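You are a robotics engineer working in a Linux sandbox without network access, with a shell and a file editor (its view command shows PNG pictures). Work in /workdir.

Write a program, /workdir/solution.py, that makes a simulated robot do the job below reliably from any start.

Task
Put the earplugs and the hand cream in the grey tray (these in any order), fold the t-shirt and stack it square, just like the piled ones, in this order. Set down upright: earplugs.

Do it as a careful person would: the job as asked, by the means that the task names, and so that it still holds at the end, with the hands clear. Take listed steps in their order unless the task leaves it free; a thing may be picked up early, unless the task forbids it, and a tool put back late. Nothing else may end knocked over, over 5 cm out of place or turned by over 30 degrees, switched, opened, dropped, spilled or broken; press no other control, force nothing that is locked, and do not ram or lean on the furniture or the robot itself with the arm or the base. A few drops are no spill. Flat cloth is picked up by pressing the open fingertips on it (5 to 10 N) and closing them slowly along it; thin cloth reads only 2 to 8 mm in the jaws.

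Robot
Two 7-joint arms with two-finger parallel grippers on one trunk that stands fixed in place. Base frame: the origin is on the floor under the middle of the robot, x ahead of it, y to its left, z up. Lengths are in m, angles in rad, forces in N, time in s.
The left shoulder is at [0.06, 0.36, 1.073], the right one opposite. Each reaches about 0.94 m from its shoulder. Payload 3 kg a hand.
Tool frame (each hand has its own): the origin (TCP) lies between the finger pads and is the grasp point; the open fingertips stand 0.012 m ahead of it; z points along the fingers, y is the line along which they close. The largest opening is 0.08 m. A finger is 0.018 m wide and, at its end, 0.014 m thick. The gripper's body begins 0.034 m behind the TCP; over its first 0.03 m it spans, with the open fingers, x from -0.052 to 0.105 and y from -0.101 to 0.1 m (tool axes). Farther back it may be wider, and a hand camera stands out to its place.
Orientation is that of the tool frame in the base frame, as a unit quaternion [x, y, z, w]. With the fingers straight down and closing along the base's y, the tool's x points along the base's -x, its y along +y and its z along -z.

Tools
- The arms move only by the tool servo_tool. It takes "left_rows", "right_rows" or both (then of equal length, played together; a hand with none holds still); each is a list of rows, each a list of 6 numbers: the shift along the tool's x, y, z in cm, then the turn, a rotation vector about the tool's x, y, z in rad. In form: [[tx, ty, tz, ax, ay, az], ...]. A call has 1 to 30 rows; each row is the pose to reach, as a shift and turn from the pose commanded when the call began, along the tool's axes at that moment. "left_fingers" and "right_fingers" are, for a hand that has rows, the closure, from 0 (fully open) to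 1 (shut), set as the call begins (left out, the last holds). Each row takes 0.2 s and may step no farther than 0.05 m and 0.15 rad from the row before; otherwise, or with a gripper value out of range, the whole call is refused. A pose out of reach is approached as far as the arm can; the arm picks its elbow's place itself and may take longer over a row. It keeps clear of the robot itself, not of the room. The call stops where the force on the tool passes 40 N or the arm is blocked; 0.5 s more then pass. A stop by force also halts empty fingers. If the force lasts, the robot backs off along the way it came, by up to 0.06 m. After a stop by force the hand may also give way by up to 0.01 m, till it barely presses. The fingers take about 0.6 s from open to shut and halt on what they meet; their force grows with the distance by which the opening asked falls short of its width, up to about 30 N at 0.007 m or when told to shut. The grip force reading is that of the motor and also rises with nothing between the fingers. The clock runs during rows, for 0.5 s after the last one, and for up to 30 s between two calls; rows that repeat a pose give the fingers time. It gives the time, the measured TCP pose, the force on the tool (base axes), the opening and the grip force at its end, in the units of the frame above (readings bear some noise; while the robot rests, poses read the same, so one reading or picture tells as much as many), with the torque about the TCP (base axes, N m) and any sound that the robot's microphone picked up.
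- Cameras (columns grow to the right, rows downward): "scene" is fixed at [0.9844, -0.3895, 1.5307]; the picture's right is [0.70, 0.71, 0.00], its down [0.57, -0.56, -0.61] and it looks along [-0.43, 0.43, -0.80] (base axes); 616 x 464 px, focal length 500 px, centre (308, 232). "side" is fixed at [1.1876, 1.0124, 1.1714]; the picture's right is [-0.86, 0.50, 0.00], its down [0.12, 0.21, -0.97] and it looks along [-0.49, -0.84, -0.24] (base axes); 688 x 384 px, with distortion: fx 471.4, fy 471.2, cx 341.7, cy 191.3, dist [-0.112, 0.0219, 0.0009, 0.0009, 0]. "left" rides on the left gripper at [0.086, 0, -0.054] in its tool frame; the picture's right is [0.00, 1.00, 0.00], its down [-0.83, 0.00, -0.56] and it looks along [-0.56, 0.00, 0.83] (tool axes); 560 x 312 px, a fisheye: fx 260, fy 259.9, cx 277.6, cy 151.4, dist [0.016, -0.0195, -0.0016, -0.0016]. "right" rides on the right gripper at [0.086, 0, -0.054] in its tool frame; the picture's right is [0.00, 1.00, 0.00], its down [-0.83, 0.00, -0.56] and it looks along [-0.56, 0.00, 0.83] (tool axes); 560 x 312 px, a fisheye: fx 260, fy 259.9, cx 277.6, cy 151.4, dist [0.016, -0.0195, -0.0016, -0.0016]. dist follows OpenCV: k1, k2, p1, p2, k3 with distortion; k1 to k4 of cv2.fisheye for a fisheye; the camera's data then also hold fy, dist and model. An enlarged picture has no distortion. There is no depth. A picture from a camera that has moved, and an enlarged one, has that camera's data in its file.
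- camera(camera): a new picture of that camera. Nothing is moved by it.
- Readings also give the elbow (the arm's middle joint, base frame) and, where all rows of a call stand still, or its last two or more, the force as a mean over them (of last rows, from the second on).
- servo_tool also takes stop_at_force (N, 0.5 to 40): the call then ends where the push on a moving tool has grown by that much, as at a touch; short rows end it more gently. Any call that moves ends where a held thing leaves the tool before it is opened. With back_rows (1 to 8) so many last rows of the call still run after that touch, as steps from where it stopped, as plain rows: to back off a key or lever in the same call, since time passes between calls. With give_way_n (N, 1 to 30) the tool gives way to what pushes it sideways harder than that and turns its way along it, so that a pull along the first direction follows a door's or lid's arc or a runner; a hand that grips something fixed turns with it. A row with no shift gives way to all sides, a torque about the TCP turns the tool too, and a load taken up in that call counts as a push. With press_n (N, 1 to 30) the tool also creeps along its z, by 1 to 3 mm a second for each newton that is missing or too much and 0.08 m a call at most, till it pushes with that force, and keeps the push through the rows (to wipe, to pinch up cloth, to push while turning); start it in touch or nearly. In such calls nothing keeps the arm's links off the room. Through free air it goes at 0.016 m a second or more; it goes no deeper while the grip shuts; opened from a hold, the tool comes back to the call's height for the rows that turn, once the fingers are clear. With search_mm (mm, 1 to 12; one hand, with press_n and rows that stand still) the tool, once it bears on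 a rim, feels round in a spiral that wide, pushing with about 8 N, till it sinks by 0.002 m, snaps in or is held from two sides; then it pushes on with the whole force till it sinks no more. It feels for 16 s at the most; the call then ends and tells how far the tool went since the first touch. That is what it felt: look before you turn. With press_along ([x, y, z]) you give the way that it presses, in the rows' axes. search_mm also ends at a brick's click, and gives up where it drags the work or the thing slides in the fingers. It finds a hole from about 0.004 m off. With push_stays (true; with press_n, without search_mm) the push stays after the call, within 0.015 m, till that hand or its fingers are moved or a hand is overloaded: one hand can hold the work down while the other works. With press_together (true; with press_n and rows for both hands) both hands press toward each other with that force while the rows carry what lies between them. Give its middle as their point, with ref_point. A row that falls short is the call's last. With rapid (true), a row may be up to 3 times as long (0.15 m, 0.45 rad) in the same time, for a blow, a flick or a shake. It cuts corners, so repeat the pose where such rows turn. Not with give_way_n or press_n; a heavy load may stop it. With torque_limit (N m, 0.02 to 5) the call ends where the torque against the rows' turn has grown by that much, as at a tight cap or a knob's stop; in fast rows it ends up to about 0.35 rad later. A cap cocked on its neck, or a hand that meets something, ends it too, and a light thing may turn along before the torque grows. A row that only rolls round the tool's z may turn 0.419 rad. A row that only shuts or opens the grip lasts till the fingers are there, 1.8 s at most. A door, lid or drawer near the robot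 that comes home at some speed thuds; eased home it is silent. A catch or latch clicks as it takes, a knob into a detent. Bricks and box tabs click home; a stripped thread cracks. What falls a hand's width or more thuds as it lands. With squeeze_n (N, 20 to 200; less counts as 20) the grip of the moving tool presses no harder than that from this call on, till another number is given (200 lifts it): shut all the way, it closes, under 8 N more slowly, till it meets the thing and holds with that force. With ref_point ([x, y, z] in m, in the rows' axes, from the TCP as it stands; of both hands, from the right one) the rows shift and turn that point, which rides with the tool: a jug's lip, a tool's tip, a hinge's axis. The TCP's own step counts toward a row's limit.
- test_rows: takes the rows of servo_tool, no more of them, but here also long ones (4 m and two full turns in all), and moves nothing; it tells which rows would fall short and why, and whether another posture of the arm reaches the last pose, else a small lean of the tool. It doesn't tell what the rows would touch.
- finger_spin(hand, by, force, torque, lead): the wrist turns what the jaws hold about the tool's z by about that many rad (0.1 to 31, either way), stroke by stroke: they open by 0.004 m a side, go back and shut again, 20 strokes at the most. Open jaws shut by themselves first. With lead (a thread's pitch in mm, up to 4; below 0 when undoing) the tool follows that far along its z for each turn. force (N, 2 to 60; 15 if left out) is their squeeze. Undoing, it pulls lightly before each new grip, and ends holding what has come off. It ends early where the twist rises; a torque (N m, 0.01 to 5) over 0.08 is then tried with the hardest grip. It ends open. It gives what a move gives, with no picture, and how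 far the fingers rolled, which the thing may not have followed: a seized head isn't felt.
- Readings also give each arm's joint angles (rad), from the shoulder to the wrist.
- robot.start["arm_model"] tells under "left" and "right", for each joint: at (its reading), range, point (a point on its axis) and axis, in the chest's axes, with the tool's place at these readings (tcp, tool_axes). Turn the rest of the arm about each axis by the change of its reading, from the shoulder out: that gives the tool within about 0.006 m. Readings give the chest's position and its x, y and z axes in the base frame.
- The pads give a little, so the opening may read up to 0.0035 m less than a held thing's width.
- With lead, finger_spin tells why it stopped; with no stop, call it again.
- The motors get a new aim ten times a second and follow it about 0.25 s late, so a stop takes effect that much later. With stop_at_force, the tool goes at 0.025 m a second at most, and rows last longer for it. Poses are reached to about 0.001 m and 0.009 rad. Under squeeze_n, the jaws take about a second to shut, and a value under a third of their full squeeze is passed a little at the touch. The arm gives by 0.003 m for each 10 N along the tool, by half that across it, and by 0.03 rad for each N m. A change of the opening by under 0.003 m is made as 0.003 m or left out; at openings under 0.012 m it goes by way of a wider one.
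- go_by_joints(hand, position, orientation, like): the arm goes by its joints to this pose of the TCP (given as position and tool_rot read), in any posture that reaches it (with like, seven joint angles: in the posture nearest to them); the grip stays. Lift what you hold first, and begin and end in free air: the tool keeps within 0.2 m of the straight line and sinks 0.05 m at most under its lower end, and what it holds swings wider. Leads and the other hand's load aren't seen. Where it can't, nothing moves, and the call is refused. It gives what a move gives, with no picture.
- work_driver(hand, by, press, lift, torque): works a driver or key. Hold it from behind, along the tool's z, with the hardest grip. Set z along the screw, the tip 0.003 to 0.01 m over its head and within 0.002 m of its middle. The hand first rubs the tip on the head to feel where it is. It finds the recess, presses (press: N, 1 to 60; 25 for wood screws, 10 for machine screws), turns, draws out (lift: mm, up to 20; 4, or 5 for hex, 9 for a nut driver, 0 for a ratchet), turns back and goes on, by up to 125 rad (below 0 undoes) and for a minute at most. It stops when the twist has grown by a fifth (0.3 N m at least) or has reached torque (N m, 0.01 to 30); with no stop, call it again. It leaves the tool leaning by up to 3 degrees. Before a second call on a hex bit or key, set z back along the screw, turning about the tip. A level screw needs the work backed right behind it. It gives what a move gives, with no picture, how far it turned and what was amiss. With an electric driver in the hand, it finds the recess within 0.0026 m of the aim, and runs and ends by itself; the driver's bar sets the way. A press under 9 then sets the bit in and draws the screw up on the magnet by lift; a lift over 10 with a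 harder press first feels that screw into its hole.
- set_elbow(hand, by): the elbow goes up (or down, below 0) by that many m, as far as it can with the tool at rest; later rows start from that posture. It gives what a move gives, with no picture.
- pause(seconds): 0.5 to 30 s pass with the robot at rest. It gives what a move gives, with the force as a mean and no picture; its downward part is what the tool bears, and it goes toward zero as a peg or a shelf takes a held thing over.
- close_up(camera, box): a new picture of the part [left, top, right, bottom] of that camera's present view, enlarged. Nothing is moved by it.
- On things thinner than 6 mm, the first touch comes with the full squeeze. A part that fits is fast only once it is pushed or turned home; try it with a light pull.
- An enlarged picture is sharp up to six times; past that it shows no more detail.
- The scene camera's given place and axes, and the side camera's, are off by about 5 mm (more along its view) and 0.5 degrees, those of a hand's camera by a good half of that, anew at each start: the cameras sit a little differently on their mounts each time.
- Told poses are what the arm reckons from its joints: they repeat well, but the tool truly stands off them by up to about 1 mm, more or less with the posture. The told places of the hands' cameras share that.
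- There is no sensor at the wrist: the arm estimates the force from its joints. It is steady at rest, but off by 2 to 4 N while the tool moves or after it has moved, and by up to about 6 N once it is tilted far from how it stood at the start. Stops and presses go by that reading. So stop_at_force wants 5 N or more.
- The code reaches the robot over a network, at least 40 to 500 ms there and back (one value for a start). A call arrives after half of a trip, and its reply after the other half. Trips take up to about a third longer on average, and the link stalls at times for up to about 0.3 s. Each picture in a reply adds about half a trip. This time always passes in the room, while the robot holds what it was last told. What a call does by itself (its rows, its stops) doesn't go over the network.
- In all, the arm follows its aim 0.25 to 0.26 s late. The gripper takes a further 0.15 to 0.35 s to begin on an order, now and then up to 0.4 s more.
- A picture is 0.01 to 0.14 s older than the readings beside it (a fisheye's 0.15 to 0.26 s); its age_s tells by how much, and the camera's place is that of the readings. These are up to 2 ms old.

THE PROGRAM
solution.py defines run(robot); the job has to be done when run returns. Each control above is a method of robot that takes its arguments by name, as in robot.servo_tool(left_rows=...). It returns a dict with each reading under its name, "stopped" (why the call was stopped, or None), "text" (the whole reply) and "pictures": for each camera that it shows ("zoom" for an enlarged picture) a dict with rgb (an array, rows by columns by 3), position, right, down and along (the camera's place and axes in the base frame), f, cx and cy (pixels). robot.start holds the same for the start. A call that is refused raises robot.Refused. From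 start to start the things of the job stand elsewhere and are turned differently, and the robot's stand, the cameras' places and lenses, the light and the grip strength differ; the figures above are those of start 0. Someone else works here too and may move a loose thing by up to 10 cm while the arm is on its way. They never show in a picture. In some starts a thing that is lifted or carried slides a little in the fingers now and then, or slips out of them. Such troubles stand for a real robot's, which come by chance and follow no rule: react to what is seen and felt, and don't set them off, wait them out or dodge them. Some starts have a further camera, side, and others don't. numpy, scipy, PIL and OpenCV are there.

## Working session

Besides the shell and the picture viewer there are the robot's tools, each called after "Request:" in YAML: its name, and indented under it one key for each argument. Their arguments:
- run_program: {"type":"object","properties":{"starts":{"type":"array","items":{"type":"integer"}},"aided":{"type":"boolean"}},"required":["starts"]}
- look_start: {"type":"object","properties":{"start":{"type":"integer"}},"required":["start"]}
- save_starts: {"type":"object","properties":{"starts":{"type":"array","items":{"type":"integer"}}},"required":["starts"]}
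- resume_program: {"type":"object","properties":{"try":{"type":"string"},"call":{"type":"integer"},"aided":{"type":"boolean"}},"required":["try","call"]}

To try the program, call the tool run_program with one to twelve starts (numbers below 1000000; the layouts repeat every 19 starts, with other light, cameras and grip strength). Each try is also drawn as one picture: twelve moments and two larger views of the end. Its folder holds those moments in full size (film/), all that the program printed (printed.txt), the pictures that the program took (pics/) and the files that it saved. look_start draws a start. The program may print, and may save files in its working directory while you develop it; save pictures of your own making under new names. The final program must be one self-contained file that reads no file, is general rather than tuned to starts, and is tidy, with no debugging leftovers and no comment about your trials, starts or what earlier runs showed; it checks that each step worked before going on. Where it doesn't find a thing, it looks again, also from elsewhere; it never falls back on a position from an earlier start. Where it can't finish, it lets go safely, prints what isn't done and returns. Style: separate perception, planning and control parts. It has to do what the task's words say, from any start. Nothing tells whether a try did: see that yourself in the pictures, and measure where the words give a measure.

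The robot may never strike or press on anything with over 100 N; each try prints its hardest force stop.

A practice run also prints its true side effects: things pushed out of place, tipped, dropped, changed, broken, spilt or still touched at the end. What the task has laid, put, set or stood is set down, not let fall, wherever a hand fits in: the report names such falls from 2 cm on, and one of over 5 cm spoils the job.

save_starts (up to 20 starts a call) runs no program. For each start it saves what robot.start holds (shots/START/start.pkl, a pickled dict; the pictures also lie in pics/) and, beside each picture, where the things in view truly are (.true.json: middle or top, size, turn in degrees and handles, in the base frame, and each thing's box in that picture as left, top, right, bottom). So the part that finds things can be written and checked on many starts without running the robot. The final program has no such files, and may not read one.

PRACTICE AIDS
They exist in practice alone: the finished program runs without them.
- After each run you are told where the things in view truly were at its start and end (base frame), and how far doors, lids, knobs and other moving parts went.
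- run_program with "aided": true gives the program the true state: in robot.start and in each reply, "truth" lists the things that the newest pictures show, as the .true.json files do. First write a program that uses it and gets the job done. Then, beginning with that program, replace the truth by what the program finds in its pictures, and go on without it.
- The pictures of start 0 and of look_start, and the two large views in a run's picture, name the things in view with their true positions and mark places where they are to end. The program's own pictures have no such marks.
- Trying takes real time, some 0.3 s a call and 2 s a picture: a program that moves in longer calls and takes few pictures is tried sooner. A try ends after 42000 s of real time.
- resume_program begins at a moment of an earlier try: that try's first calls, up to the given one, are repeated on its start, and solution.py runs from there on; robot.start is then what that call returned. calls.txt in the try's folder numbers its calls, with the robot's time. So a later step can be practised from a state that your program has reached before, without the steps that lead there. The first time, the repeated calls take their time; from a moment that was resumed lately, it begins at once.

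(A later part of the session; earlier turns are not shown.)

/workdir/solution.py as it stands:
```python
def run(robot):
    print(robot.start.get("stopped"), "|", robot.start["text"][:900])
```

Request:
resume_program:
  try: "081_start227"
  call: 103

```text
start 227: the program ran to its end; ended at 189 s after 0 calls; force stops 0; side effects: work tee is still touched; picture: runs/086_start227/film.png
truly, at the start (base frame, m): earplugs middle [0.61, 0.075, 0.763], turned -83.0 degrees; grey tray top [0.771, 0.18, 0.744], turned -99.0 degrees; hand cream middle [0.618, -0.027, 0.755], turned 0.0 degrees; work t-shirt middle [0.79, -0.291, 0.757], its own corners (two of the hem, then the upper outer ends) [[0.758, -0.438, 0.742], [0.78, -0.432, 0.741], [0.596, -0.231, 0.741], [0.687, -0.324, 0.746]], the middle of its top edge [0.854, -0.038, 0.746], 32% lying open; grey tray middle [0.771, 0.18, 0.752], turned -99.0 degrees
truly, at the end (base frame, m): earplugs middle [0.8, 0.434, 0.767], turned -69.0 degrees; grey tray top [0.762, 0.435, 0.744], turned -90.0 degrees; hand cream middle [0.74, 0.435, 0.759], turned 14.0 degrees; work t-shirt middle [0.818, -0.009, 0.753], its own corners (two of the hem, then the upper outer ends) [[0.838, -0.249, 0.785], [0.807, 0.222, 0.759], [0.708, 0.272, 0.757], [0.746, -0.266, 0.76]], the middle of its top edge [0.642, -0.013, 0.742], 40% lying open; grey tray middle [0.762, 0.435, 0.752], turned -90.0 degrees
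None | time_s: 189.3
left_position: [0.6882, 0.1658, 0.7553]
left_tool_rot: [0.679, 0.734, 0.003, 0.004]
left_ft_force: [-1.4, -0.8, 9.0]
left_wrist_torque: [0.18, -0.22, 0.09]
left_opening: 0.0039
left_grip_force: 22.4
left_joint angles: [0.105, 0.819, 0.204, 1.738, -0.267, 0.604, -1.026]
left_elbow: [0.343, 0.3131, 1.23]
right_position: [0.7173, -0.1904, 0.7546]
right_tool_rot: [0.738, -0.675, 0.004, -0.002]
right_ft_force: [0.6, 0.0, 9.1]
right_wrist_torque: [-0.11, 0.16, -0.18]
right_opening: 0.0046
right_grip_force: 21.8
right_joint angles: [0.166, 0.859, 0.096, 1.641, -0.131, 0.641, -1.326]
right_elbow: [0.3482, -0.304, 1.2171]
left joints allow a turn about the tool's z of: [2.967, -3.84]
right joints allow a turn about the tool's z of: [4.014, -2.618]
chest position: [-0.0005, 0.0, 1.0732]
chest axes: [[1.0, 0.0, 0.0004], [0.0, 1.0, 0.0], [-0.0004, 0.0, 1.0]]
```

Request:
resume_program:
  try: "081_start227"
  call: 128

```text
start 227: the program ran to its end; ended at 236 s after 0 calls; force stops 1, the hardest at 40 N; side effects: tee pile is still touched; picture: runs/087_start227/film.png
truly, at the start (base frame, m): earplugs middle [0.61, 0.075, 0.763], turned -83.0 degrees; grey tray top [0.771, 0.18, 0.744], turned -99.0 degrees; hand cream middle [0.618, -0.027, 0.755], turned 0.0 degrees; work t-shirt middle [0.79, -0.291, 0.757], its own corners (two of the hem, then the upper outer ends) [[0.758, -0.438, 0.742], [0.78, -0.432, 0.741], [0.596, -0.231, 0.741], [0.687, -0.324, 0.746]], the middle of its top edge [0.854, -0.038, 0.746], 32% lying open; grey tray middle [0.771, 0.18, 0.752], turned -99.0 degrees
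truly, at the end (base frame, m): earplugs middle [0.8, 0.434, 0.767], turned -69.0 degrees; grey tray top [0.762, 0.435, 0.744], turned -90.0 degrees; hand cream middle [0.74, 0.435, 0.759], turned 14.0 degrees; work t-shirt middle [0.727, 0.035, 0.747], its own corners (two of the hem, then the upper outer ends) [[0.572, -0.211, 0.742], [0.572, 0.27, 0.742], [0.726, 0.269, 0.744], [0.734, -0.156, 0.751]], the middle of its top edge [0.544, 0.036, 0.742], 49% lying open; folded work t-shirt middle [0.764, -0.713, 0.749], turned -93.0 degrees; folded work t-shirt middle [0.758, -0.704, 0.768], turned -90.0 degrees
stopped in row 3 (right hand): the force on the tool passed its limit at 40 N (the readings are from after the stop); the commanded pose is now the measured one | time_s: 235.6
left_position: [0.5622, 0.2137, 1.1013]
left_tool_rot: [-0.004, 1.0, 0.0, -0.003]
left_ft_force: [-0.9, 0.2, -0.7]
left_mean force: [-0.79, -0.07, -0.7]
left_wrist_torque: [-0.08, 0.08, 0.09]
left_opening: 0.0796
left_grip_force: 0.0
left_joint angles: [0.3, -0.093, -0.016, 2.096, 0.0, 1.141, 0.291]
left_elbow: [0.1111, 0.3459, 1.395]
right_position: [0.6314, -0.7047, 0.7893]
right_tool_rot: [-0.266, 0.964, 0.0, 0.001]
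right_ft_force: [0.3, 0.7, 3.0]
right_mean force: [-0.69, 0.73, 3.34]
right_wrist_torque: [-0.2, 0.2, 0.03]
right_opening: 0.0202
right_grip_force: 0.3
right_joint angles: [-0.557, 0.756, 0.016, 1.719, -0.014, 0.667, -1.072]
right_elbow: [0.2951, -0.5051, 1.246]
right joints allow a turn about the tool's z of: [3.665, -2.967]
chest position: [-0.0002, 0.0001, 1.0732]
chest axes: [[1.0, 0.0, 0.0001], [0.0, 1.0, -0.0001], [-0.0001, 0.0001, 1.0]]
stops so far: 1
```

```bash
cd /workdir && cp solution_v12.py solution.py && cat dev/len.py dev/sz.py | head -60; R=0.0008 C=3 python3 dev/pv.py 082 230,236,242 "see_pile<fetch,0.775" 0; cp v/o.png v/o1.png; R=0.0008 C=3 python3 dev/pv.py 082 230,236,242 "see_pile,0.79" -1; python3 -c "
import cv2,numpy as np
cv2.imwrite('/workdir/v/o.png',np.vstack([cv2.imread('/workdir/v/o1.png'),cv2.imread('/workdir/v/o.png')]))"
```

```text
exec(open('/workdir/dev/see.py').read())
import subprocess
R=[]
for run,off in (('057',0.021),('069',0.024),('070',0.022)):
    cor={l.split()[0]:[float(x) for x in re.findall(r'[-+]?\d+\.\d',l.split('|')[0])] for l in subprocess.getoutput(f'python3 /workdir/dev/cor.py {run}').split('\n') if l[0].isdigit()}
    for s,c in cor.items():
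        got=list(calls(run,s,'see_half')); ps=[g[0] for g in got[-2:]]; st=got[0][4]
        o=cloth_outlines(ps,st['bench'],0.004,pile=st['pile'])[0]; logo=find_print(ps,o,0.75); col=find_collar(o)
        mid=logo._replace(angle=heading(logo.centre-col.centre)) if col and abs(local(logo,col.centre)[1])<0.025 else logo
        a,b=local(mid,o); L=np.ptp(a[abs(b)<0.135]); L2=extent(o,mid,0.135)[1]-a.min()
        pl=[eval(l.split(' ',3)[3])['pile'] for l in open(f'/workdir/runs/{run}_start{s}/log.txt') if l.startswith('STATE fetch_pile')][0]
        R.append([int(s),100*L,100*L2,100*pl.length,c[8]-100*(off-0.022),(c[4]+c[6])/2-100*(off-0.022),c[6]-100*(off-0.022),col is not None])
R=np.array(R); print(R[np.argsort(R[:,1])].round(1)); print(R.mean(0),R.std(0)); print(np.corrcoef(R[:,1:7].T).round(2))
#!/usr/bin/env python3
# sz.py RUN... : halved state and final outline (pile's true frame), cm
exec(open('/workdir/dev/see.py').read())
for run in sys.argv[1:]:
  A=[]
  for d in sorted(glob.glob(f'/workdir/runs/{run}_start*'),key=lambda d:int(d.split('start')[-1])):
    s=d.split('start')[-1]; pile=None; half=[]; fin=None
    for p,f,l,T,st in calls(run,s,'see_half|see_pile|lies_square'):
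        if 'pile' in T: pile=T['pile']
        if 'see_half' in l: half.append(p); TH=T
        if 'lies_square' in l: fin=(p,pile)
    if not fin: continue
    b=st['bench']; o=cloth_outlines(half[-2:],b,0.004,pile=st['pile'])[0]; lg=find_print(half[-2:],o,0.75); y=lg.centre[1]
    tip=[o[abs(o[:,1]-y-k*0.08)<0.03,0].min() for k in (1,-1)]; fold=[o[abs(o[:,1]-y-k*0.13)<0.006,0].max() for k in (1,-1)]
    p,pile=fin; pl=Place(pile[:2],pile[3]+90)
    ol=lambda h:local(pl,cloth_outlines([p],b,h,Grid.around(pl.centre,0.3,0.002))[0])
    a1,_=ol(0.043); a2,c2=ol(0.055)
    r=100*np.array([*(lg.centre[0]-np.array(tip)),*(np.array(fold)-lg.centre[0]),np.mean(tip),a1.max(),a2[c2>0.06].min(),a2[c2<-0.06].min(),a1.max()-a2.min(),c2.max(),c2.min(),np.ptp(c2)]); A.append(r)
    fm=lambda r:'half: print-tips %.1f %.1f fold-print %.1f %.1f tipx %.1f | final top %.1f bottom %.1f %.1f LEN %.1f  left %.1f right %.1f WID %.1f'%tuple(r)
    print(s,fm(r))
  print('av',fm(np.mean(A,0))); print('sd',fm(np.std(A,0)))
```

View /workdir/v/o.png

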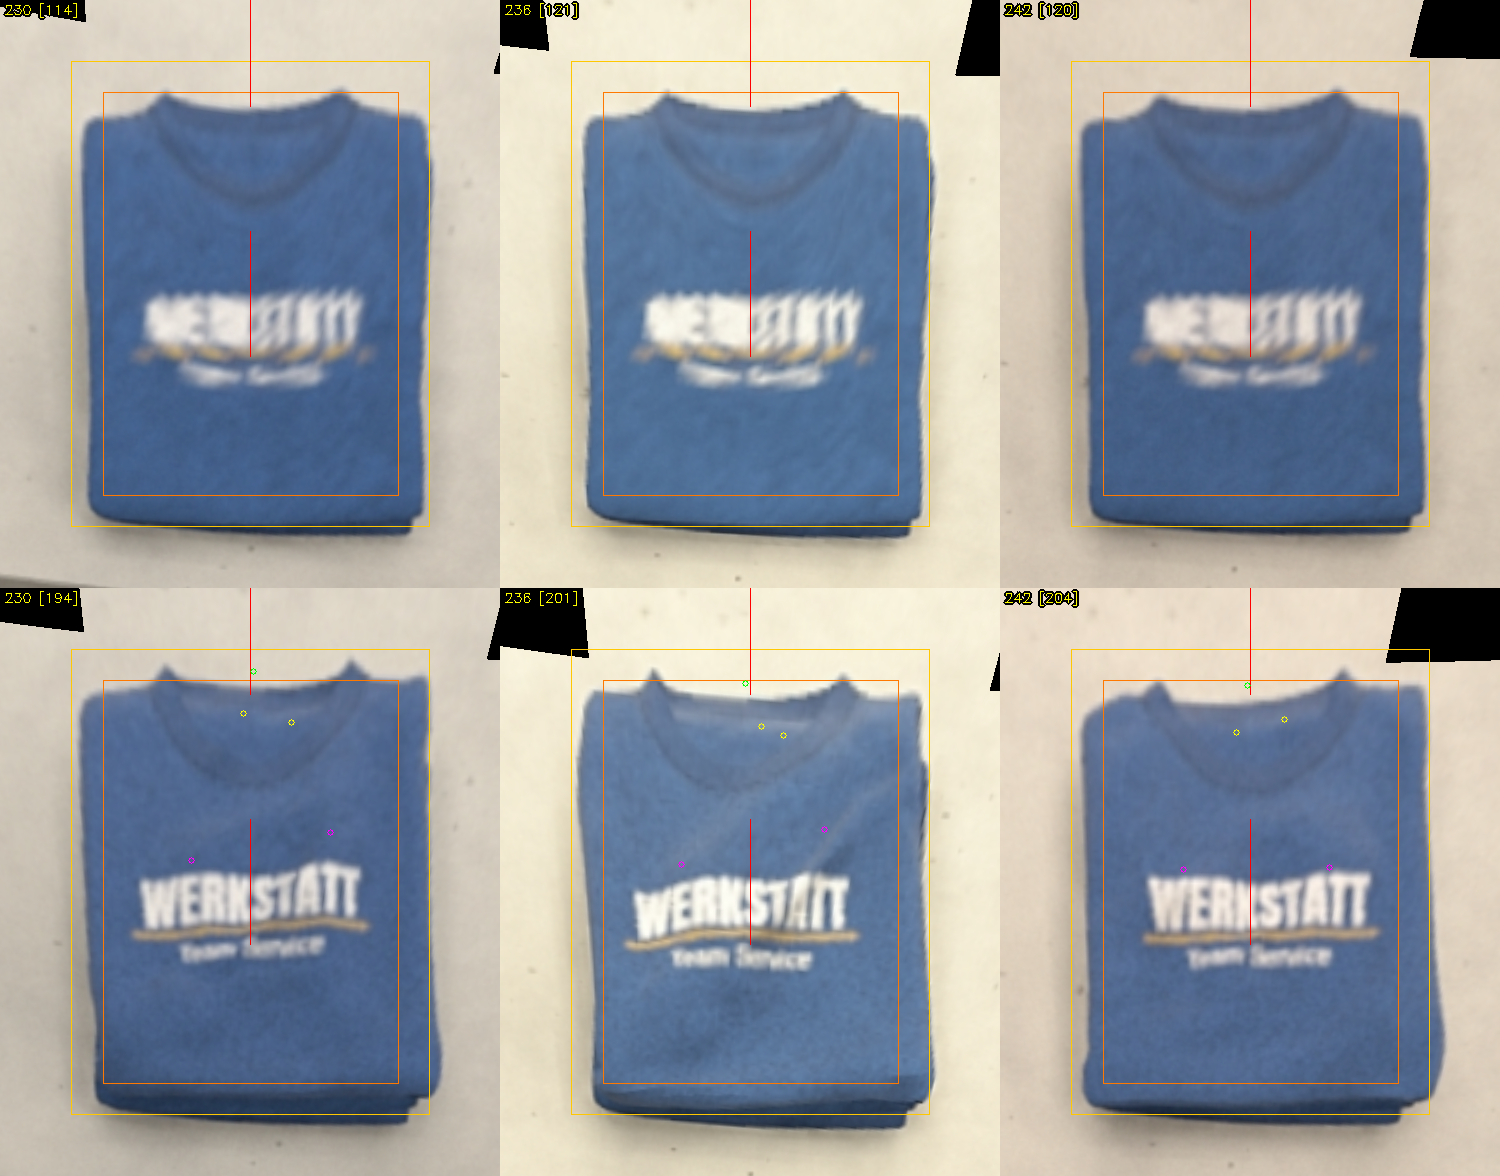

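```bash
cd /workdir && python3 dev/sz.py 080 082
```

```text
212 half: print-tips 20.7 20.7 fold-print 15.7 14.7 tipx 53.0 | final top 17.9 bottom -17.4 -17.9 LEN 35.8  left 13.7 right -15.2 WID 28.9
213 half: print-tips 20.7 19.9 fold-print 14.7 14.9 tipx 54.2 | final top 16.7 bottom -17.5 -17.5 LEN 34.2  left 12.7 right -15.4 WID 28.1
214 half: print-tips 21.3 20.3 fold-print 14.9 16.3 tipx 52.7 | final top 20.0 bottom -17.1 -17.6 LEN 37.6  left 13.5 right -15.4 WID 28.9
215 half: print-tips 20.6 20.4 fold-print 15.0 15.2 tipx 53.5 | final top 17.8 bottom -17.1 -17.6 LEN 35.5  left 13.2 right -15.3 WID 28.5
216 half: print-tips 20.9 20.9 fold-print 15.7 16.3 tipx 52.6 | final top 18.7 bottom -17.0 -17.5 LEN 36.3  left 13.7 right -15.3 WID 28.9
217 half: print-tips 20.8 20.6 fold-print 15.0 15.8 tipx 52.9 | final top 16.8 bottom -17.8 -18.4 LEN 35.2  left 13.7 right -15.4 WID 29.1
218 half: print-tips 20.1 19.9 fold-print 15.7 16.5 tipx 52.7 | final top 17.3 bottom -17.4 -17.5 LEN 34.8  left 15.0 right -14.9 WID 29.9
219 half: print-tips 20.2 19.8 fold-print 15.2 15.6 tipx 52.8 | final top 17.2 bottom -17.5 -17.6 LEN 34.9  left 13.3 right -15.4 WID 28.7
220 half: print-tips 21.3 20.9 fold-print 15.3 15.7 tipx 52.6 | final top 17.9 bottom -17.3 -17.7 LEN 35.5  left 12.6 right -15.4 WID 28.0
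221 half: print-tips 20.4 20.8 fold-print 16.6 15.8 tipx 52.4 | final top 17.8 bottom -17.9 -17.7 LEN 35.8  left 14.6 right -14.9 WID 29.5
222 half: print-tips 21.0 20.6 fold-print 15.4 15.8 tipx 52.8 | final top 16.7 bottom -18.0 -18.1 LEN 34.8  left 14.0 right -15.3 WID 29.2
223 half: print-tips 19.3 17.9 fold-print 16.1 15.7 tipx 55.1 | final top 17.4 bottom -18.6 -17.9 LEN 36.0  left 14.3 right -15.4 WID 29.7
av half: print-tips 20.6 20.2 fold-print 15.4 15.7 tipx 53.1 | final top 17.7 bottom -17.6 -17.8 LEN 35.5  left 13.7 right -15.3 WID 29.0
sd half: print-tips 0.5 0.8 fold-print 0.5 0.5 tipx 0.8 | final top 0.9 bottom 0.4 0.3 LEN 0.8  left 0.7 right 0.2 WID 0.6
224 half: print-tips 21.1 21.1 fold-print 15.5 16.1 tipx 52.2 | final top 18.4 bottom -17.1 -17.7 LEN 36.2  left 13.7 right -15.3 WID 29.0
227 half: print-tips 20.3 19.7 fold-print 15.5 16.3 tipx 52.1 | final top 17.3 bottom -18.0 -18.1 LEN 35.5  left 14.5 right -15.2 WID 29.7
230 half: print-tips 21.4 20.8 fold-print 15.4 15.8 tipx 52.3 | final top 18.5 bottom -16.8 -17.4 LEN 35.9  left 12.9 right -15.6 WID 28.5
236 half: print-tips 20.6 20.6 fold-print 15.2 16.2 tipx 51.8 | final top 17.5 bottom -17.3 -17.6 LEN 35.1  left 13.3 right -15.5 WID 28.7
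237 half: print-tips 20.4 20.4 fold-print 16.6 16.0 tipx 52.6 | final top 18.3 bottom -17.1 -17.8 LEN 36.2  left 12.8 right -15.6 WID 28.4
238 half: print-tips 21.2 20.8 fold-print 15.4 15.4 tipx 52.8 | final top 18.1 bottom -17.0 -17.4 LEN 35.5  left 12.9 right -15.7 WID 28.6
239 half: print-tips 20.0 19.8 fold-print 16.6 16.0 tipx 51.9 | final top 17.5 bottom -18.4 -17.8 LEN 35.9  left 13.6 right -15.6 WID 29.2
240 half: print-tips 20.3 20.1 fold-print 15.7 15.5 tipx 52.9 | final top 17.1 bottom -18.0 -17.9 LEN 35.1  left 14.1 right -15.0 WID 29.2
241 half: print-tips 20.3 20.1 fold-print 16.3 15.9 tipx 52.1 | final top 18.5 bottom -18.1 -17.6 LEN 36.6  left 13.4 right -15.3 WID 28.7
242 half: print-tips 20.8 20.2 fold-print 15.4 15.0 tipx 52.7 | final top 17.5 bottom -17.5 -17.7 LEN 35.2  left 13.5 right -15.6 WID 29.2
243 half: print-tips 21.0 21.0 fold-print 16.0 16.0 tipx 52.4 | final top 18.7 bottom -16.9 -17.6 LEN 36.3  left 13.8 right -15.4 WID 29.1
244 half: print-tips 20.4 20.2 fold-print 16.0 16.0 tipx 52.1 | final top 17.1 bottom -18.0 -18.2 LEN 35.3  left 13.0 right -15.6 WID 28.6
av half: print-tips 20.7 20.4 fold-print 15.8 15.8 tipx 52.3 | final top 17.9 bottom -17.5 -17.8 LEN 35.7  left 13.5 right -15.5 WID 28.9
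sd half: print-tips 0.4 0.4 fold-print 0.5 0.4 tipx 0.3 | final top 0.6 bottom 0.5 0.2 LEN 0.5  left 0.5 right 0.2 WID 0.4
```

View /workdir/v/m.png

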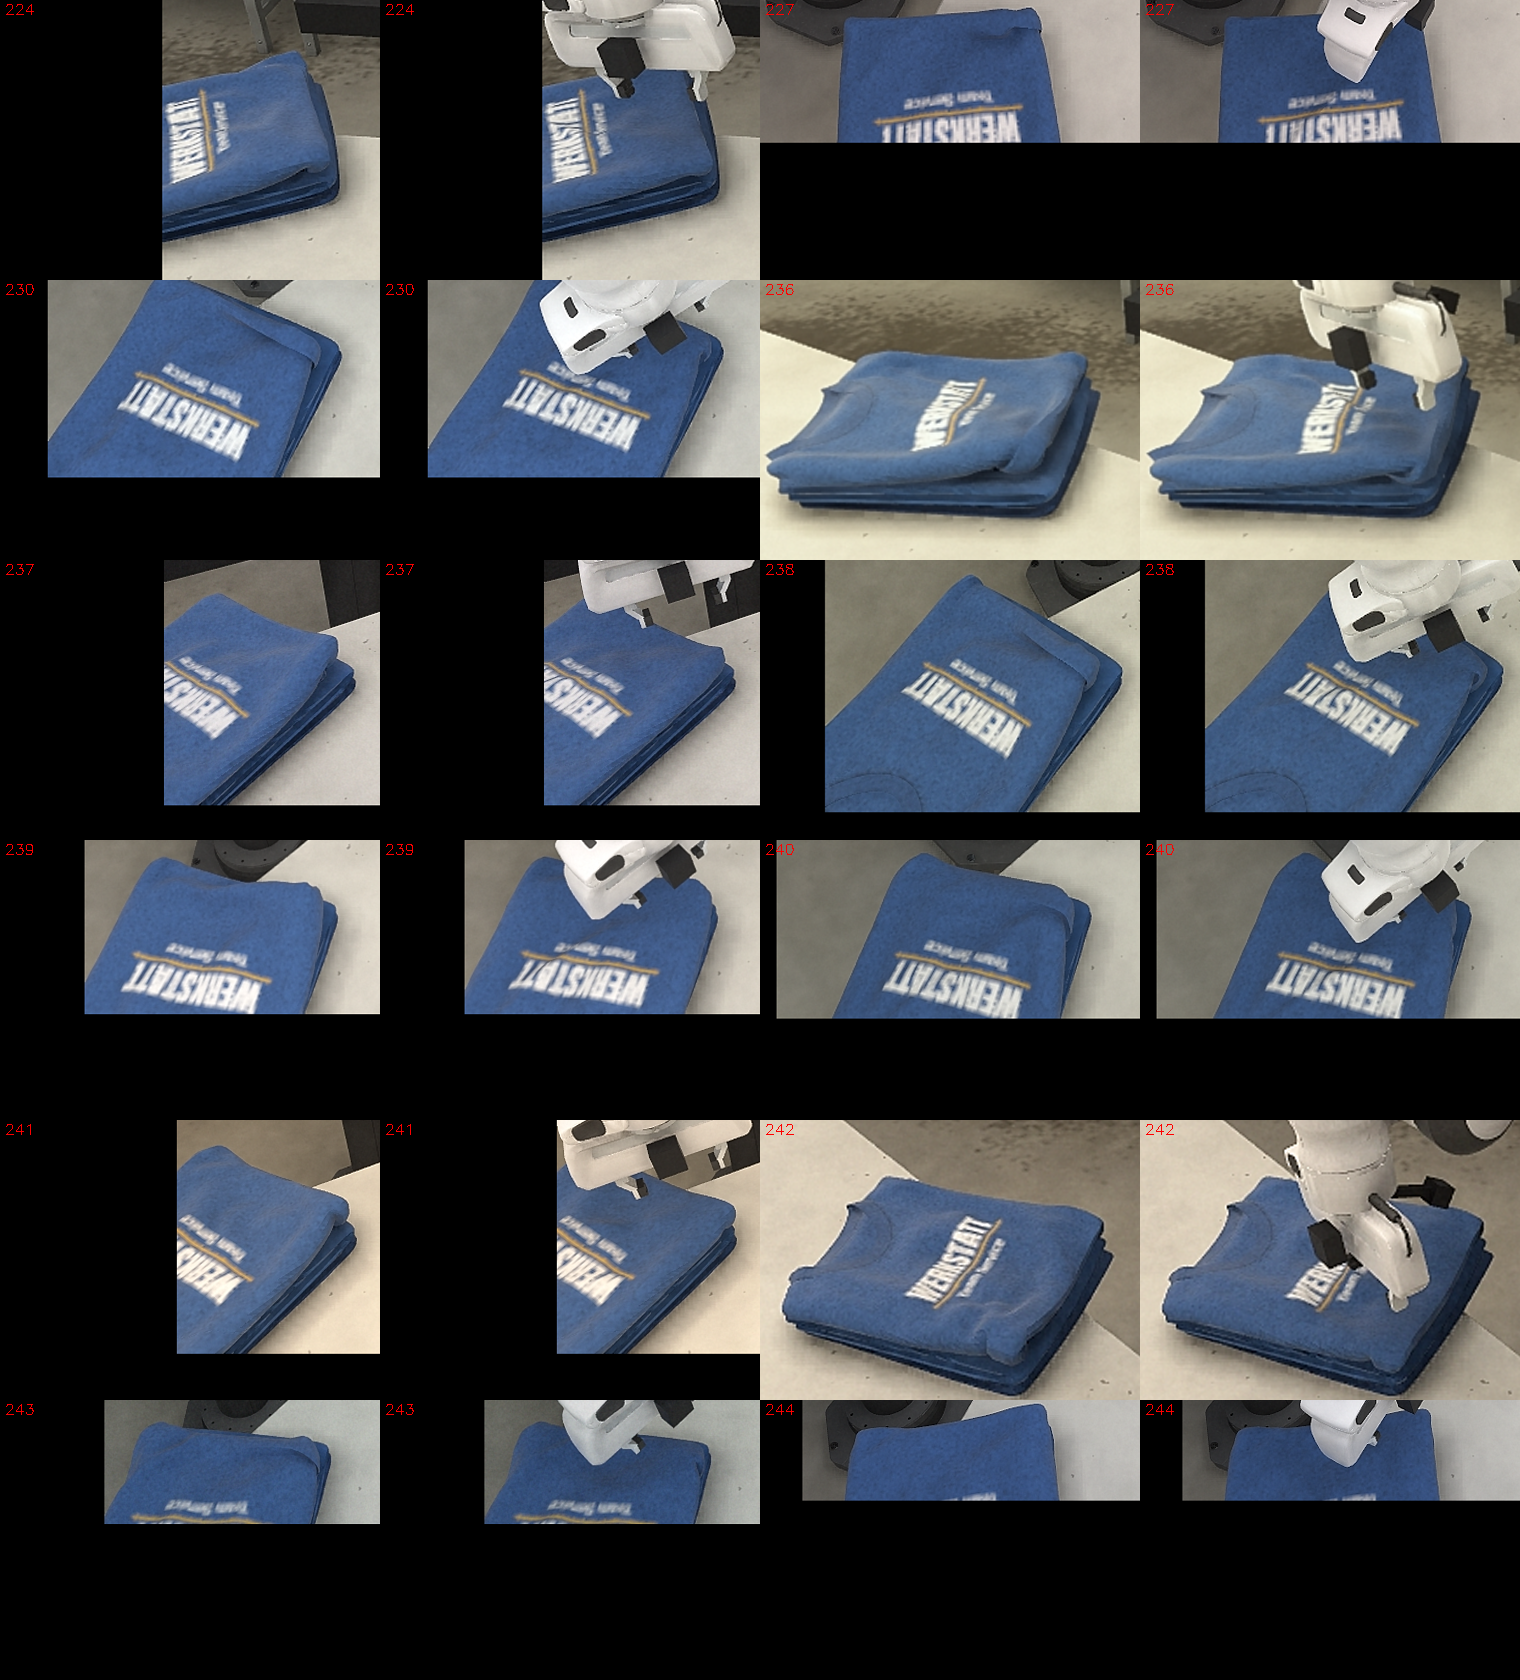

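```bash
cd /workdir && sed -n 268,292p src/e_job.py; python3 -m pyflakes solution.py 2>&1 | head; grep -n "#" solution.py
```

```text
        if misplacement(self.pile.place, home) > 0.045:
            raise Trouble("the pile could not be put back")

    # Shirt

    def check_hold(self, hands=HANDS, least=HOLDS_CLOTH):
        for hand in hands:
            if self.arms.opening(hand) < least:
                raise Trouble(f"the {hand} hand does not hold the cloth")

    def pinch(self, targets, deeper, least=HOLDS_CLOTH, opening=0.04, wider=0, **options):
        """Pinch the cloth. A hand with too few layers tries again, deeper or wider; tells how often."""
        if any(target.point[0] < self.bench.front + 0.01 for target in targets.values()):
            raise Trouble("the cloth hangs over the table's edge")
        for repeats, enough in enumerate((least, least, least, 0.7 * least, HOLDS_CLOTH)):
            self.arms.pinch(targets, opening, **options)
            targets = {hand: shifted(target, np.append(deeper[hand], 0))
                       for hand, target in targets.items() if self.arms.opening(hand) < max(enough, HOLDS_CLOTH)}
            if not targets:
                return repeats
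            opening = min(opening + wider, 0.07)
            self.arms.release(list(targets), opening, (0, 0, 0.04))
        raise Trouble("the cloth could not be pinched")

    def lane(self):
python3.13: No module named pyflakes
33:# bands: heights between which the side is coloured; grip: height of the grasp;
34:# slot: preferred place along the tray; turn: the hand's yaw against the tray when setting down;
35:# tilt: how far to raise it from its side for it to stand; plain: coloured all over, with both ends alike.
49:# ------------------------------------------------------------------------------------ geometry
94:# ---------------------------------------------------------------------------------- perception
514:# ------------------------------------------------------------------------------------ planning
735:# ------------------------------------------------------------------------------------- control
877:# ------------------------------------------------------------------------------------- the job
884:# Where to look from in turn: shifts along x and y, and the share of the first height.
931:    # Looking
988:    # Jars and tray
1004:            if jar.plain:  # Only a look from right above tells whether it lies flat or on its rim.
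1110:    # Pile
1146:    # Shirt
1334:        # The doubled lower end, in the left hand, needs more cloth for its creases than the shoulders do.
```

Request:
run_program:
  starts: [255,256,257,258,259,260,261,262,263,264,265,266]

```text
start 255: the program ran to its end; ended at 460 s after 197 calls; force stops 0; side effects: none; picture: runs/088_start255/film.png
truly, at the start (base frame, m): earplugs middle [0.728, 0.065, 0.763], turned 14.0 degrees; grey tray top [0.764, 0.245, 0.744], turned -97.0 degrees; hand cream middle [0.634, 0.041, 0.755], turned 178.0 degrees; work t-shirt middle [0.79, -0.241, 0.757], its own corners (two of the hem, then the upper outer ends) [[0.758, -0.388, 0.742], [0.78, -0.382, 0.741], [0.596, -0.181, 0.741], [0.687, -0.274, 0.746]], the middle of its top edge [0.854, 0.012, 0.746], 32% lying open; grey tray middle [0.764, 0.245, 0.752], turned -97.0 degrees
truly, at the end (base frame, m): earplugs middle [0.802, 0.236, 0.767], turned 51.0 degrees; grey tray top [0.764, 0.242, 0.744], turned -97.0 degrees; hand cream middle [0.743, 0.245, 0.759], turned -158.0 degrees; work t-shirt middle [0.799, -0.675, 0.791], its own corners (two of the hem, then the upper outer ends) [[0.951, -0.659, 0.781], [0.948, -0.698, 0.781], [0.824, -0.621, 0.788], [0.846, -0.733, 0.78]], the middle of its top edge [0.976, -0.665, 0.781], 27% lying open; grey tray middle [0.764, 0.242, 0.752], turned -97.0 degrees; folded work t-shirt middle [0.82, -0.672, 0.769], turned -89.0 degrees; folded work t-shirt middle [0.827, -0.68, 0.749], turned -91.0 degrees

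start 256: the program ran to its end; ended at 453 s after 202 calls; force stops 0; side effects: none; picture: runs/088_start256/film.png
truly, at the start (base frame, m): earplugs middle [0.639, -0.041, 0.763], turned 42.0 degrees; grey tray top [0.81, 0.223, 0.744], turned -118.0 degrees; hand cream middle [0.771, 0.093, 0.755], turned -168.0 degrees; work t-shirt middle [0.79, -0.291, 0.757], its own corners (two of the hem, then the upper outer ends) [[0.758, -0.438, 0.742], [0.78, -0.432, 0.741], [0.596, -0.231, 0.741], [0.687, -0.324, 0.746]], the middle of its top edge [0.854, -0.038, 0.746], 32% lying open; grey tray middle [0.81, 0.223, 0.752], turned -118.0 degrees
truly, at the end (base frame, m): earplugs middle [0.841, 0.188, 0.767], turned 45.0 degrees; grey tray top [0.808, 0.219, 0.744], turned -118.0 degrees; hand cream middle [0.791, 0.223, 0.759], turned -166.0 degrees; work t-shirt middle [0.803, -0.728, 0.791], its own corners (two of the hem, then the upper outer ends) [[0.959, -0.699, 0.781], [0.941, -0.737, 0.782], [0.843, -0.695, 0.791], [0.851, -0.787, 0.78]], the middle of its top edge [0.978, -0.719, 0.781], 27% lying open; grey tray middle [0.808, 0.219, 0.752], turned -118.0 degrees; folded work t-shirt middle [0.817, -0.723, 0.769], turned -89.0 degrees; folded work t-shirt middle [0.824, -0.73, 0.749], turned -92.0 degrees

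start 257: the program ran to its end; ended at 410 s after 203 calls; force stops 0; side effects: none; picture: runs/088_start257/film.png
truly, at the start (base frame, m): earplugs middle [0.613, 0.059, 0.763], turned 1.0 degrees; grey tray top [0.754, 0.183, 0.744], turned -96.0 degrees; hand cream middle [0.765, 0.05, 0.755], turned 58.0 degrees; work t-shirt middle [0.79, -0.291, 0.757], its own corners (two of the hem, then the upper outer ends) [[0.758, -0.438, 0.742], [0.78, -0.432, 0.741], [0.596, -0.231, 0.741], [0.687, -0.324, 0.746]], the middle of its top edge [0.854, -0.038, 0.746], 32% lying open; grey tray middle [0.754, 0.183, 0.752], turned -96.0 degrees
truly, at the end (base frame, m): earplugs middle [0.789, 0.177, 0.767], turned -5.0 degrees; grey tray top [0.75, 0.18, 0.744], turned -96.0 degrees; hand cream middle [0.73, 0.184, 0.759], turned 51.0 degrees; work t-shirt middle [0.781, -0.71, 0.791], its own corners (two of the hem, then the upper outer ends) [[0.929, -0.712, 0.781], [0.931, -0.749, 0.781], [0.812, -0.658, 0.793], [0.829, -0.773, 0.78]], the middle of its top edge [0.956, -0.717, 0.781], 27% lying open; grey tray middle [0.75, 0.18, 0.752], turned -96.0 degrees; folded work t-shirt middle [0.807, -0.713, 0.769], turned -94.0 degrees; folded work t-shirt middle [0.813, -0.726, 0.749], turned -96.0 degrees

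start 258: the program ran to its end; ended at 444 s after 200 calls; force stops 0; side effects: none; picture: runs/088_start258/film.png
truly, at the start (base frame, m): earplugs middle [0.61, 0.093, 0.763], turned 175.0 degrees; grey tray top [0.767, 0.255, 0.744], turned -93.0 degrees; hand cream middle [0.782, 0.097, 0.755], turned -66.0 degrees; work t-shirt middle [0.79, -0.241, 0.757], its own corners (two of the hem, then the upper outer ends) [[0.758, -0.388, 0.742], [0.78, -0.382, 0.741], [0.596, -0.181, 0.741], [0.687, -0.274, 0.746]], the middle of its top edge [0.854, 0.012, 0.746], 32% lying open; grey tray middle [0.767, 0.255, 0.752], turned -93.0 degrees
truly, at the end (base frame, m): earplugs middle [0.806, 0.237, 0.767], turned 170.0 degrees; grey tray top [0.765, 0.251, 0.744], turned -93.0 degrees; hand cream middle [0.746, 0.25, 0.759], turned -69.0 degrees; work t-shirt middle [0.82, -0.657, 0.793], its own corners (two of the hem, then the upper outer ends) [[0.971, -0.675, 0.781], [0.949, -0.705, 0.782], [0.854, -0.6, 0.795], [0.852, -0.717, 0.786]], the middle of its top edge [0.99, -0.669, 0.781], 26% lying open; grey tray middle [0.765, 0.251, 0.752], turned -93.0 degrees; folded work t-shirt middle [0.83, -0.653, 0.769], turned -95.0 degrees

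start 259: the program ran to its end; ended at 444 s after 212 calls; force stops 0; side effects: none; picture: runs/088_start259/film.png
truly, at the start (base frame, m): earplugs middle [0.597, 0.07, 0.763], turned -34.0 degrees; grey tray top [0.658, 0.227, 0.744], turned -78.0 degrees; hand cream middle [0.678, 0.067, 0.755], turned 160.0 degrees; work t-shirt middle [0.79, -0.241, 0.757], its own corners (two of the hem, then the upper outer ends) [[0.758, -0.388, 0.742], [0.78, -0.382, 0.741], [0.596, -0.181, 0.741], [0.687, -0.274, 0.746]], the middle of its top edge [0.854, 0.012, 0.746], 32% lying open; grey tray middle [0.658, 0.227, 0.752], turned -78.0 degrees
truly, at the end (base frame, m): earplugs middle [0.694, 0.235, 0.767], turned -38.0 degrees; grey tray top [0.653, 0.226, 0.744], turned -78.0 degrees; hand cream middle [0.635, 0.222, 0.759], turned 127.0 degrees; work t-shirt middle [0.827, -0.653, 0.791], its own corners (two of the hem, then the upper outer ends) [[0.968, -0.642, 0.781], [0.965, -0.661, 0.781], [0.858, -0.581, 0.788], [0.885, -0.711, 0.78]], the middle of its top edge [1.003, -0.64, 0.781], 27% lying open; grey tray middle [0.653, 0.226, 0.752], turned -78.0 degrees; folded work t-shirt middle [0.846, -0.652, 0.769], turned -88.0 degrees

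start 260: the program ran to its end; ended at 409 s after 199 calls; force stops 0; side effects: none; picture: runs/088_start260/film.png
truly, at the start (base frame, m): earplugs middle [0.586, 0.101, 0.763], turned -82.0 degrees; grey tray top [0.814, 0.237, 0.744], turned -72.0 degrees; hand cream middle [0.797, 0.098, 0.755], turned 12.0 degrees; work t-shirt middle [0.79, -0.241, 0.757], its own corners (two of the hem, then the upper outer ends) [[0.758, -0.388, 0.742], [0.78, -0.382, 0.741], [0.596, -0.181, 0.741], [0.687, -0.274, 0.746]], the middle of its top edge [0.854, 0.012, 0.746], 32% lying open; grey tray middle [0.814, 0.237, 0.752], turned -72.0 degrees
truly, at the end (base frame, m): earplugs middle [0.85, 0.247, 0.767], turned -78.0 degrees; grey tray top [0.813, 0.233, 0.744], turned -72.0 degrees; hand cream middle [0.791, 0.226, 0.759], turned 15.0 degrees; work t-shirt middle [0.782, -0.667, 0.79], its own corners (two of the hem, then the upper outer ends) [[0.926, -0.69, 0.781], [0.912, -0.73, 0.781], [0.822, -0.62, 0.796], [0.823, -0.739, 0.78]], the middle of its top edge [0.956, -0.707, 0.781], 28% lying open; grey tray middle [0.813, 0.233, 0.752], turned -72.0 degrees; folded work t-shirt middle [0.804, -0.671, 0.769], turned -104.0 degrees; folded work t-shirt middle [0.806, -0.676, 0.749], turned -107.0 degrees

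start 261: the program ran to its end; ended at 395 s after 201 calls; force stops 0; side effects: none; picture: runs/088_start261/film.png
truly, at the start (base frame, m): earplugs middle [0.6, 0.01, 0.763], turned 109.0 degrees; grey tray top [0.784, 0.215, 0.744], turned -112.0 degrees; hand cream middle [0.687, 0.074, 0.755], turned -47.0 degrees; work t-shirt middle [0.79, -0.291, 0.757], its own corners (two of the hem, then the upper outer ends) [[0.758, -0.438, 0.742], [0.78, -0.432, 0.741], [0.596, -0.231, 0.741], [0.687, -0.324, 0.746]], the middle of its top edge [0.854, -0.038, 0.746], 32% lying open; grey tray middle [0.784, 0.215, 0.752], turned -112.0 degrees
truly, at the end (base frame, m): earplugs middle [0.813, 0.193, 0.767], turned 102.0 degrees; grey tray top [0.778, 0.211, 0.744], turned -112.0 degrees; hand cream middle [0.758, 0.217, 0.759], turned -54.0 degrees; work t-shirt middle [0.8, -0.738, 0.791], its own corners (two of the hem, then the upper outer ends) [[0.951, -0.706, 0.781], [0.941, -0.75, 0.791], [0.827, -0.675, 0.789], [0.863, -0.803, 0.78]], the middle of its top edge [0.975, -0.725, 0.781], 27% lying open; grey tray middle [0.778, 0.211, 0.752], turned -112.0 degrees; folded work t-shirt middle [0.817, -0.735, 0.769], turned -87.0 degrees; folded work t-shirt middle [0.823, -0.739, 0.749], turned -90.0 degrees

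start 262: the program ran to its end; ended at 391 s after 199 calls; force stops 0; side effects: none; picture: runs/088_start262/film.png
truly, at the start (base frame, m): earplugs middle [0.6, 0.184, 0.763], turned -35.0 degrees; grey tray top [0.792, 0.315, 0.744], turned -79.0 degrees; hand cream middle [0.726, 0.168, 0.755], turned 162.0 degrees; work t-shirt middle [0.79, -0.191, 0.757], its own corners (two of the hem, then the upper outer ends) [[0.758, -0.338, 0.742], [0.78, -0.332, 0.741], [0.596, -0.131, 0.741], [0.687, -0.224, 0.746]], the middle of its top edge [0.854, 0.062, 0.746], 32% lying open; grey tray middle [0.792, 0.315, 0.752], turned -79.0 degrees
truly, at the end (base frame, m): earplugs middle [0.826, 0.316, 0.767], turned -39.0 degrees; grey tray top [0.793, 0.31, 0.744], turned -79.0 degrees; hand cream middle [0.77, 0.307, 0.759], turned 159.0 degrees; work t-shirt middle [0.763, -0.605, 0.79], its own corners (two of the hem, then the upper outer ends) [[0.923, -0.58, 0.781], [0.917, -0.628, 0.78], [0.789, -0.545, 0.789], [0.813, -0.656, 0.783]], the middle of its top edge [0.935, -0.586, 0.788], 27% lying open; grey tray middle [0.793, 0.31, 0.752], turned -79.0 degrees; folded work t-shirt middle [0.782, -0.601, 0.769], turned -84.0 degrees; folded work t-shirt middle [0.787, -0.602, 0.749], turned -87.0 degrees

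start 263: the program ran to its end; ended at 379 s after 185 calls; force stops 0; side effects: none; picture: runs/088_start263/film.png
truly, at the start (base frame, m): earplugs middle [0.603, 0.159, 0.763], turned -19.0 degrees; grey tray top [0.76, 0.27, 0.744], turned -86.0 degrees; hand cream middle [0.683, 0.085, 0.755], turned 10.0 degrees; work t-shirt middle [0.79, -0.241, 0.757], its own corners (two of the hem, then the upper outer ends) [[0.758, -0.388, 0.742], [0.78, -0.382, 0.741], [0.596, -0.181, 0.741], [0.687, -0.274, 0.746]], the middle of its top edge [0.854, 0.012, 0.746], 32% lying open; grey tray middle [0.76, 0.27, 0.752], turned -86.0 degrees
truly, at the end (base frame, m): earplugs middle [0.798, 0.268, 0.767], turned -15.0 degrees; grey tray top [0.759, 0.267, 0.744], turned -86.0 degrees; hand cream middle [0.737, 0.265, 0.759], turned 14.0 degrees; work t-shirt middle [0.804, -0.659, 0.791], its own corners (two of the hem, then the upper outer ends) [[0.961, -0.663, 0.781], [0.941, -0.704, 0.781], [0.848, -0.603, 0.794], [0.848, -0.735, 0.78]], the middle of its top edge [0.979, -0.682, 0.781], 27% lying open; grey tray middle [0.759, 0.267, 0.752], turned -86.0 degrees; folded work t-shirt middle [0.821, -0.659, 0.769], turned -96.0 degrees; folded work t-shirt middle [0.825, -0.673, 0.749], turned -99.0 degrees

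start 264: the program ran to its end; ended at 428 s after 204 calls; force stops 0; side effects: none; picture: runs/088_start264/film.png
truly, at the start (base frame, m): earplugs middle [0.635, 0.217, 0.763], turned -117.0 degrees; grey tray top [0.752, 0.375, 0.744], turned -68.0 degrees; hand cream middle [0.735, 0.216, 0.755], turned 11.0 degrees; work t-shirt middle [0.79, -0.141, 0.757], its own corners (two of the hem, then the upper outer ends) [[0.758, -0.288, 0.742], [0.78, -0.282, 0.741], [0.596, -0.081, 0.741], [0.687, -0.174, 0.746]], the middle of its top edge [0.854, 0.112, 0.746], 32% lying open
truly, at the end (base frame, m): earplugs middle [0.795, 0.376, 0.767], turned -111.0 degrees; grey tray top [0.753, 0.371, 0.744], turned -68.0 degrees; hand cream middle [0.735, 0.365, 0.759], turned 2.0 degrees; work t-shirt middle [0.781, -0.568, 0.792], its own corners (two of the hem, then the upper outer ends) [[0.945, -0.568, 0.781], [0.924, -0.607, 0.78], [0.814, -0.539, 0.789], [0.814, -0.625, 0.786]], the middle of its top edge [0.957, -0.582, 0.795], 27% lying open; grey tray middle [0.753, 0.371, 0.752], turned -68.0 degrees; folded work t-shirt middle [0.794, -0.561, 0.769], turned -95.0 degrees; folded work t-shirt middle [0.798, -0.575, 0.749], turned -98.0 degrees
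An attempt to move the earplugs failed: it is no longer where it was.

start 265: the program ran to its end; ended at 411 s after 203 calls; force stops 0; side effects: none; picture: runs/088_start265/film.png
truly, at the start (base frame, m): earplugs middle [0.61, 0.075, 0.763], turned -83.0 degrees; grey tray top [0.771, 0.18, 0.744], turned -99.0 degrees; hand cream middle [0.618, -0.027, 0.755], turned 0.0 degrees; work t-shirt middle [0.79, -0.291, 0.757], its own corners (two of the hem, then the upper outer ends) [[0.758, -0.438, 0.742], [0.78, -0.432, 0.741], [0.596, -0.231, 0.741], [0.687, -0.324, 0.746]], the middle of its top edge [0.854, -0.038, 0.746], 32% lying open; grey tray middle [0.771, 0.18, 0.752], turned -99.0 degrees
truly, at the end (base frame, m): earplugs middle [0.8, 0.169, 0.767], turned -76.0 degrees; grey tray top [0.764, 0.177, 0.744], turned -98.0 degrees; hand cream middle [0.743, 0.181, 0.759], turned 7.0 degrees; work t-shirt middle [0.754, -0.708, 0.792], its own corners (two of the hem, then the upper outer ends) [[0.912, -0.692, 0.781], [0.9, -0.734, 0.781], [0.774, -0.668, 0.789], [0.817, -0.781, 0.781]], the middle of its top edge [0.927, -0.703, 0.781], 26% lying open; grey tray middle [0.764, 0.177, 0.752], turned -98.0 degrees; folded work t-shirt middle [0.774, -0.71, 0.769], turned -91.0 degrees; folded work t-shirt middle [0.78, -0.72, 0.749], turned -95.0 degrees

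start 266: the program ran to its end; ended at 449 s after 202 calls; force stops 0; side effects: none; picture: runs/088_start266/film.png
truly, at the start (base frame, m): earplugs middle [0.654, -0.022, 0.763], turned -98.0 degrees; grey tray top [0.703, 0.239, 0.744], turned -80.0 degrees; hand cream middle [0.748, 0.084, 0.755], turned -23.0 degrees; work t-shirt middle [0.79, -0.241, 0.757], its own corners (two of the hem, then the upper outer ends) [[0.758, -0.388, 0.742], [0.78, -0.382, 0.741], [0.596, -0.181, 0.741], [0.687, -0.274, 0.746]], the middle of its top edge [0.854, 0.012, 0.746], 32% lying open; grey tray middle [0.703, 0.239, 0.752], turned -80.0 degrees
truly, at the end (base frame, m): earplugs middle [0.744, 0.243, 0.767], turned -44.0 degrees; grey tray top [0.701, 0.236, 0.744], turned -80.0 degrees; hand cream middle [0.683, 0.232, 0.759], turned -28.0 degrees; work t-shirt middle [0.771, -0.646, 0.79], its own corners (two of the hem, then the upper outer ends) [[0.943, -0.629, 0.781], [0.914, -0.693, 0.781], [0.806, -0.588, 0.789], [0.816, -0.712, 0.78]], the middle of its top edge [0.943, -0.668, 0.781], 27% lying open; grey tray middle [0.701, 0.236, 0.752], turned -80.0 degrees; folded work t-shirt middle [0.777, -0.645, 0.769], turned -97.0 degrees; folded work t-shirt middle [0.781, -0.657, 0.749], turned -100.0 degrees
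```

```bash
cd /workdir && python3 dev/fin.py 088 "255:0.82,-0.672,-89,0.976,-0.665 256:0.817,-0.723,-89,0.978,-0.719 257:0.807,-0.713,-94,0.956,-0.717 258:0.83,-0.653,-95,0.99,-0.669 259:0.846,-0.652,-88,1.003,-0.64 260:0.804,-0.671,-104,0.956,-0.707 261:0.817,-0.735,-87,0.975,-0.725 262:0.782,-0.601,-84,0.935,-0.586 263:0.821,-0.659,-96,0.979,-0.682 264:0.794,-0.561,-95,0.957,-0.582 265:0.774,-0.71,-91,0.927,-0.703 266:0.777,-0.645,-97,0.943,-0.668"
```

```text
255 neck along 15.6 across +0.4
256 neck along 16.1 across +0.1
257 neck along 14.9 across +0.6
258 neck along 16.1 across -0.2
259 neck along 15.7 across +0.7
260 neck along 15.6 across +0.2
261 neck along 15.8 across +0.2
262 neck along 15.4 across -0.1
263 neck along 16.0 across -0.6
264 neck along 16.4 across -0.7
265 neck along 15.3 across +1.0
266 neck along 16.8 across -0.3
```

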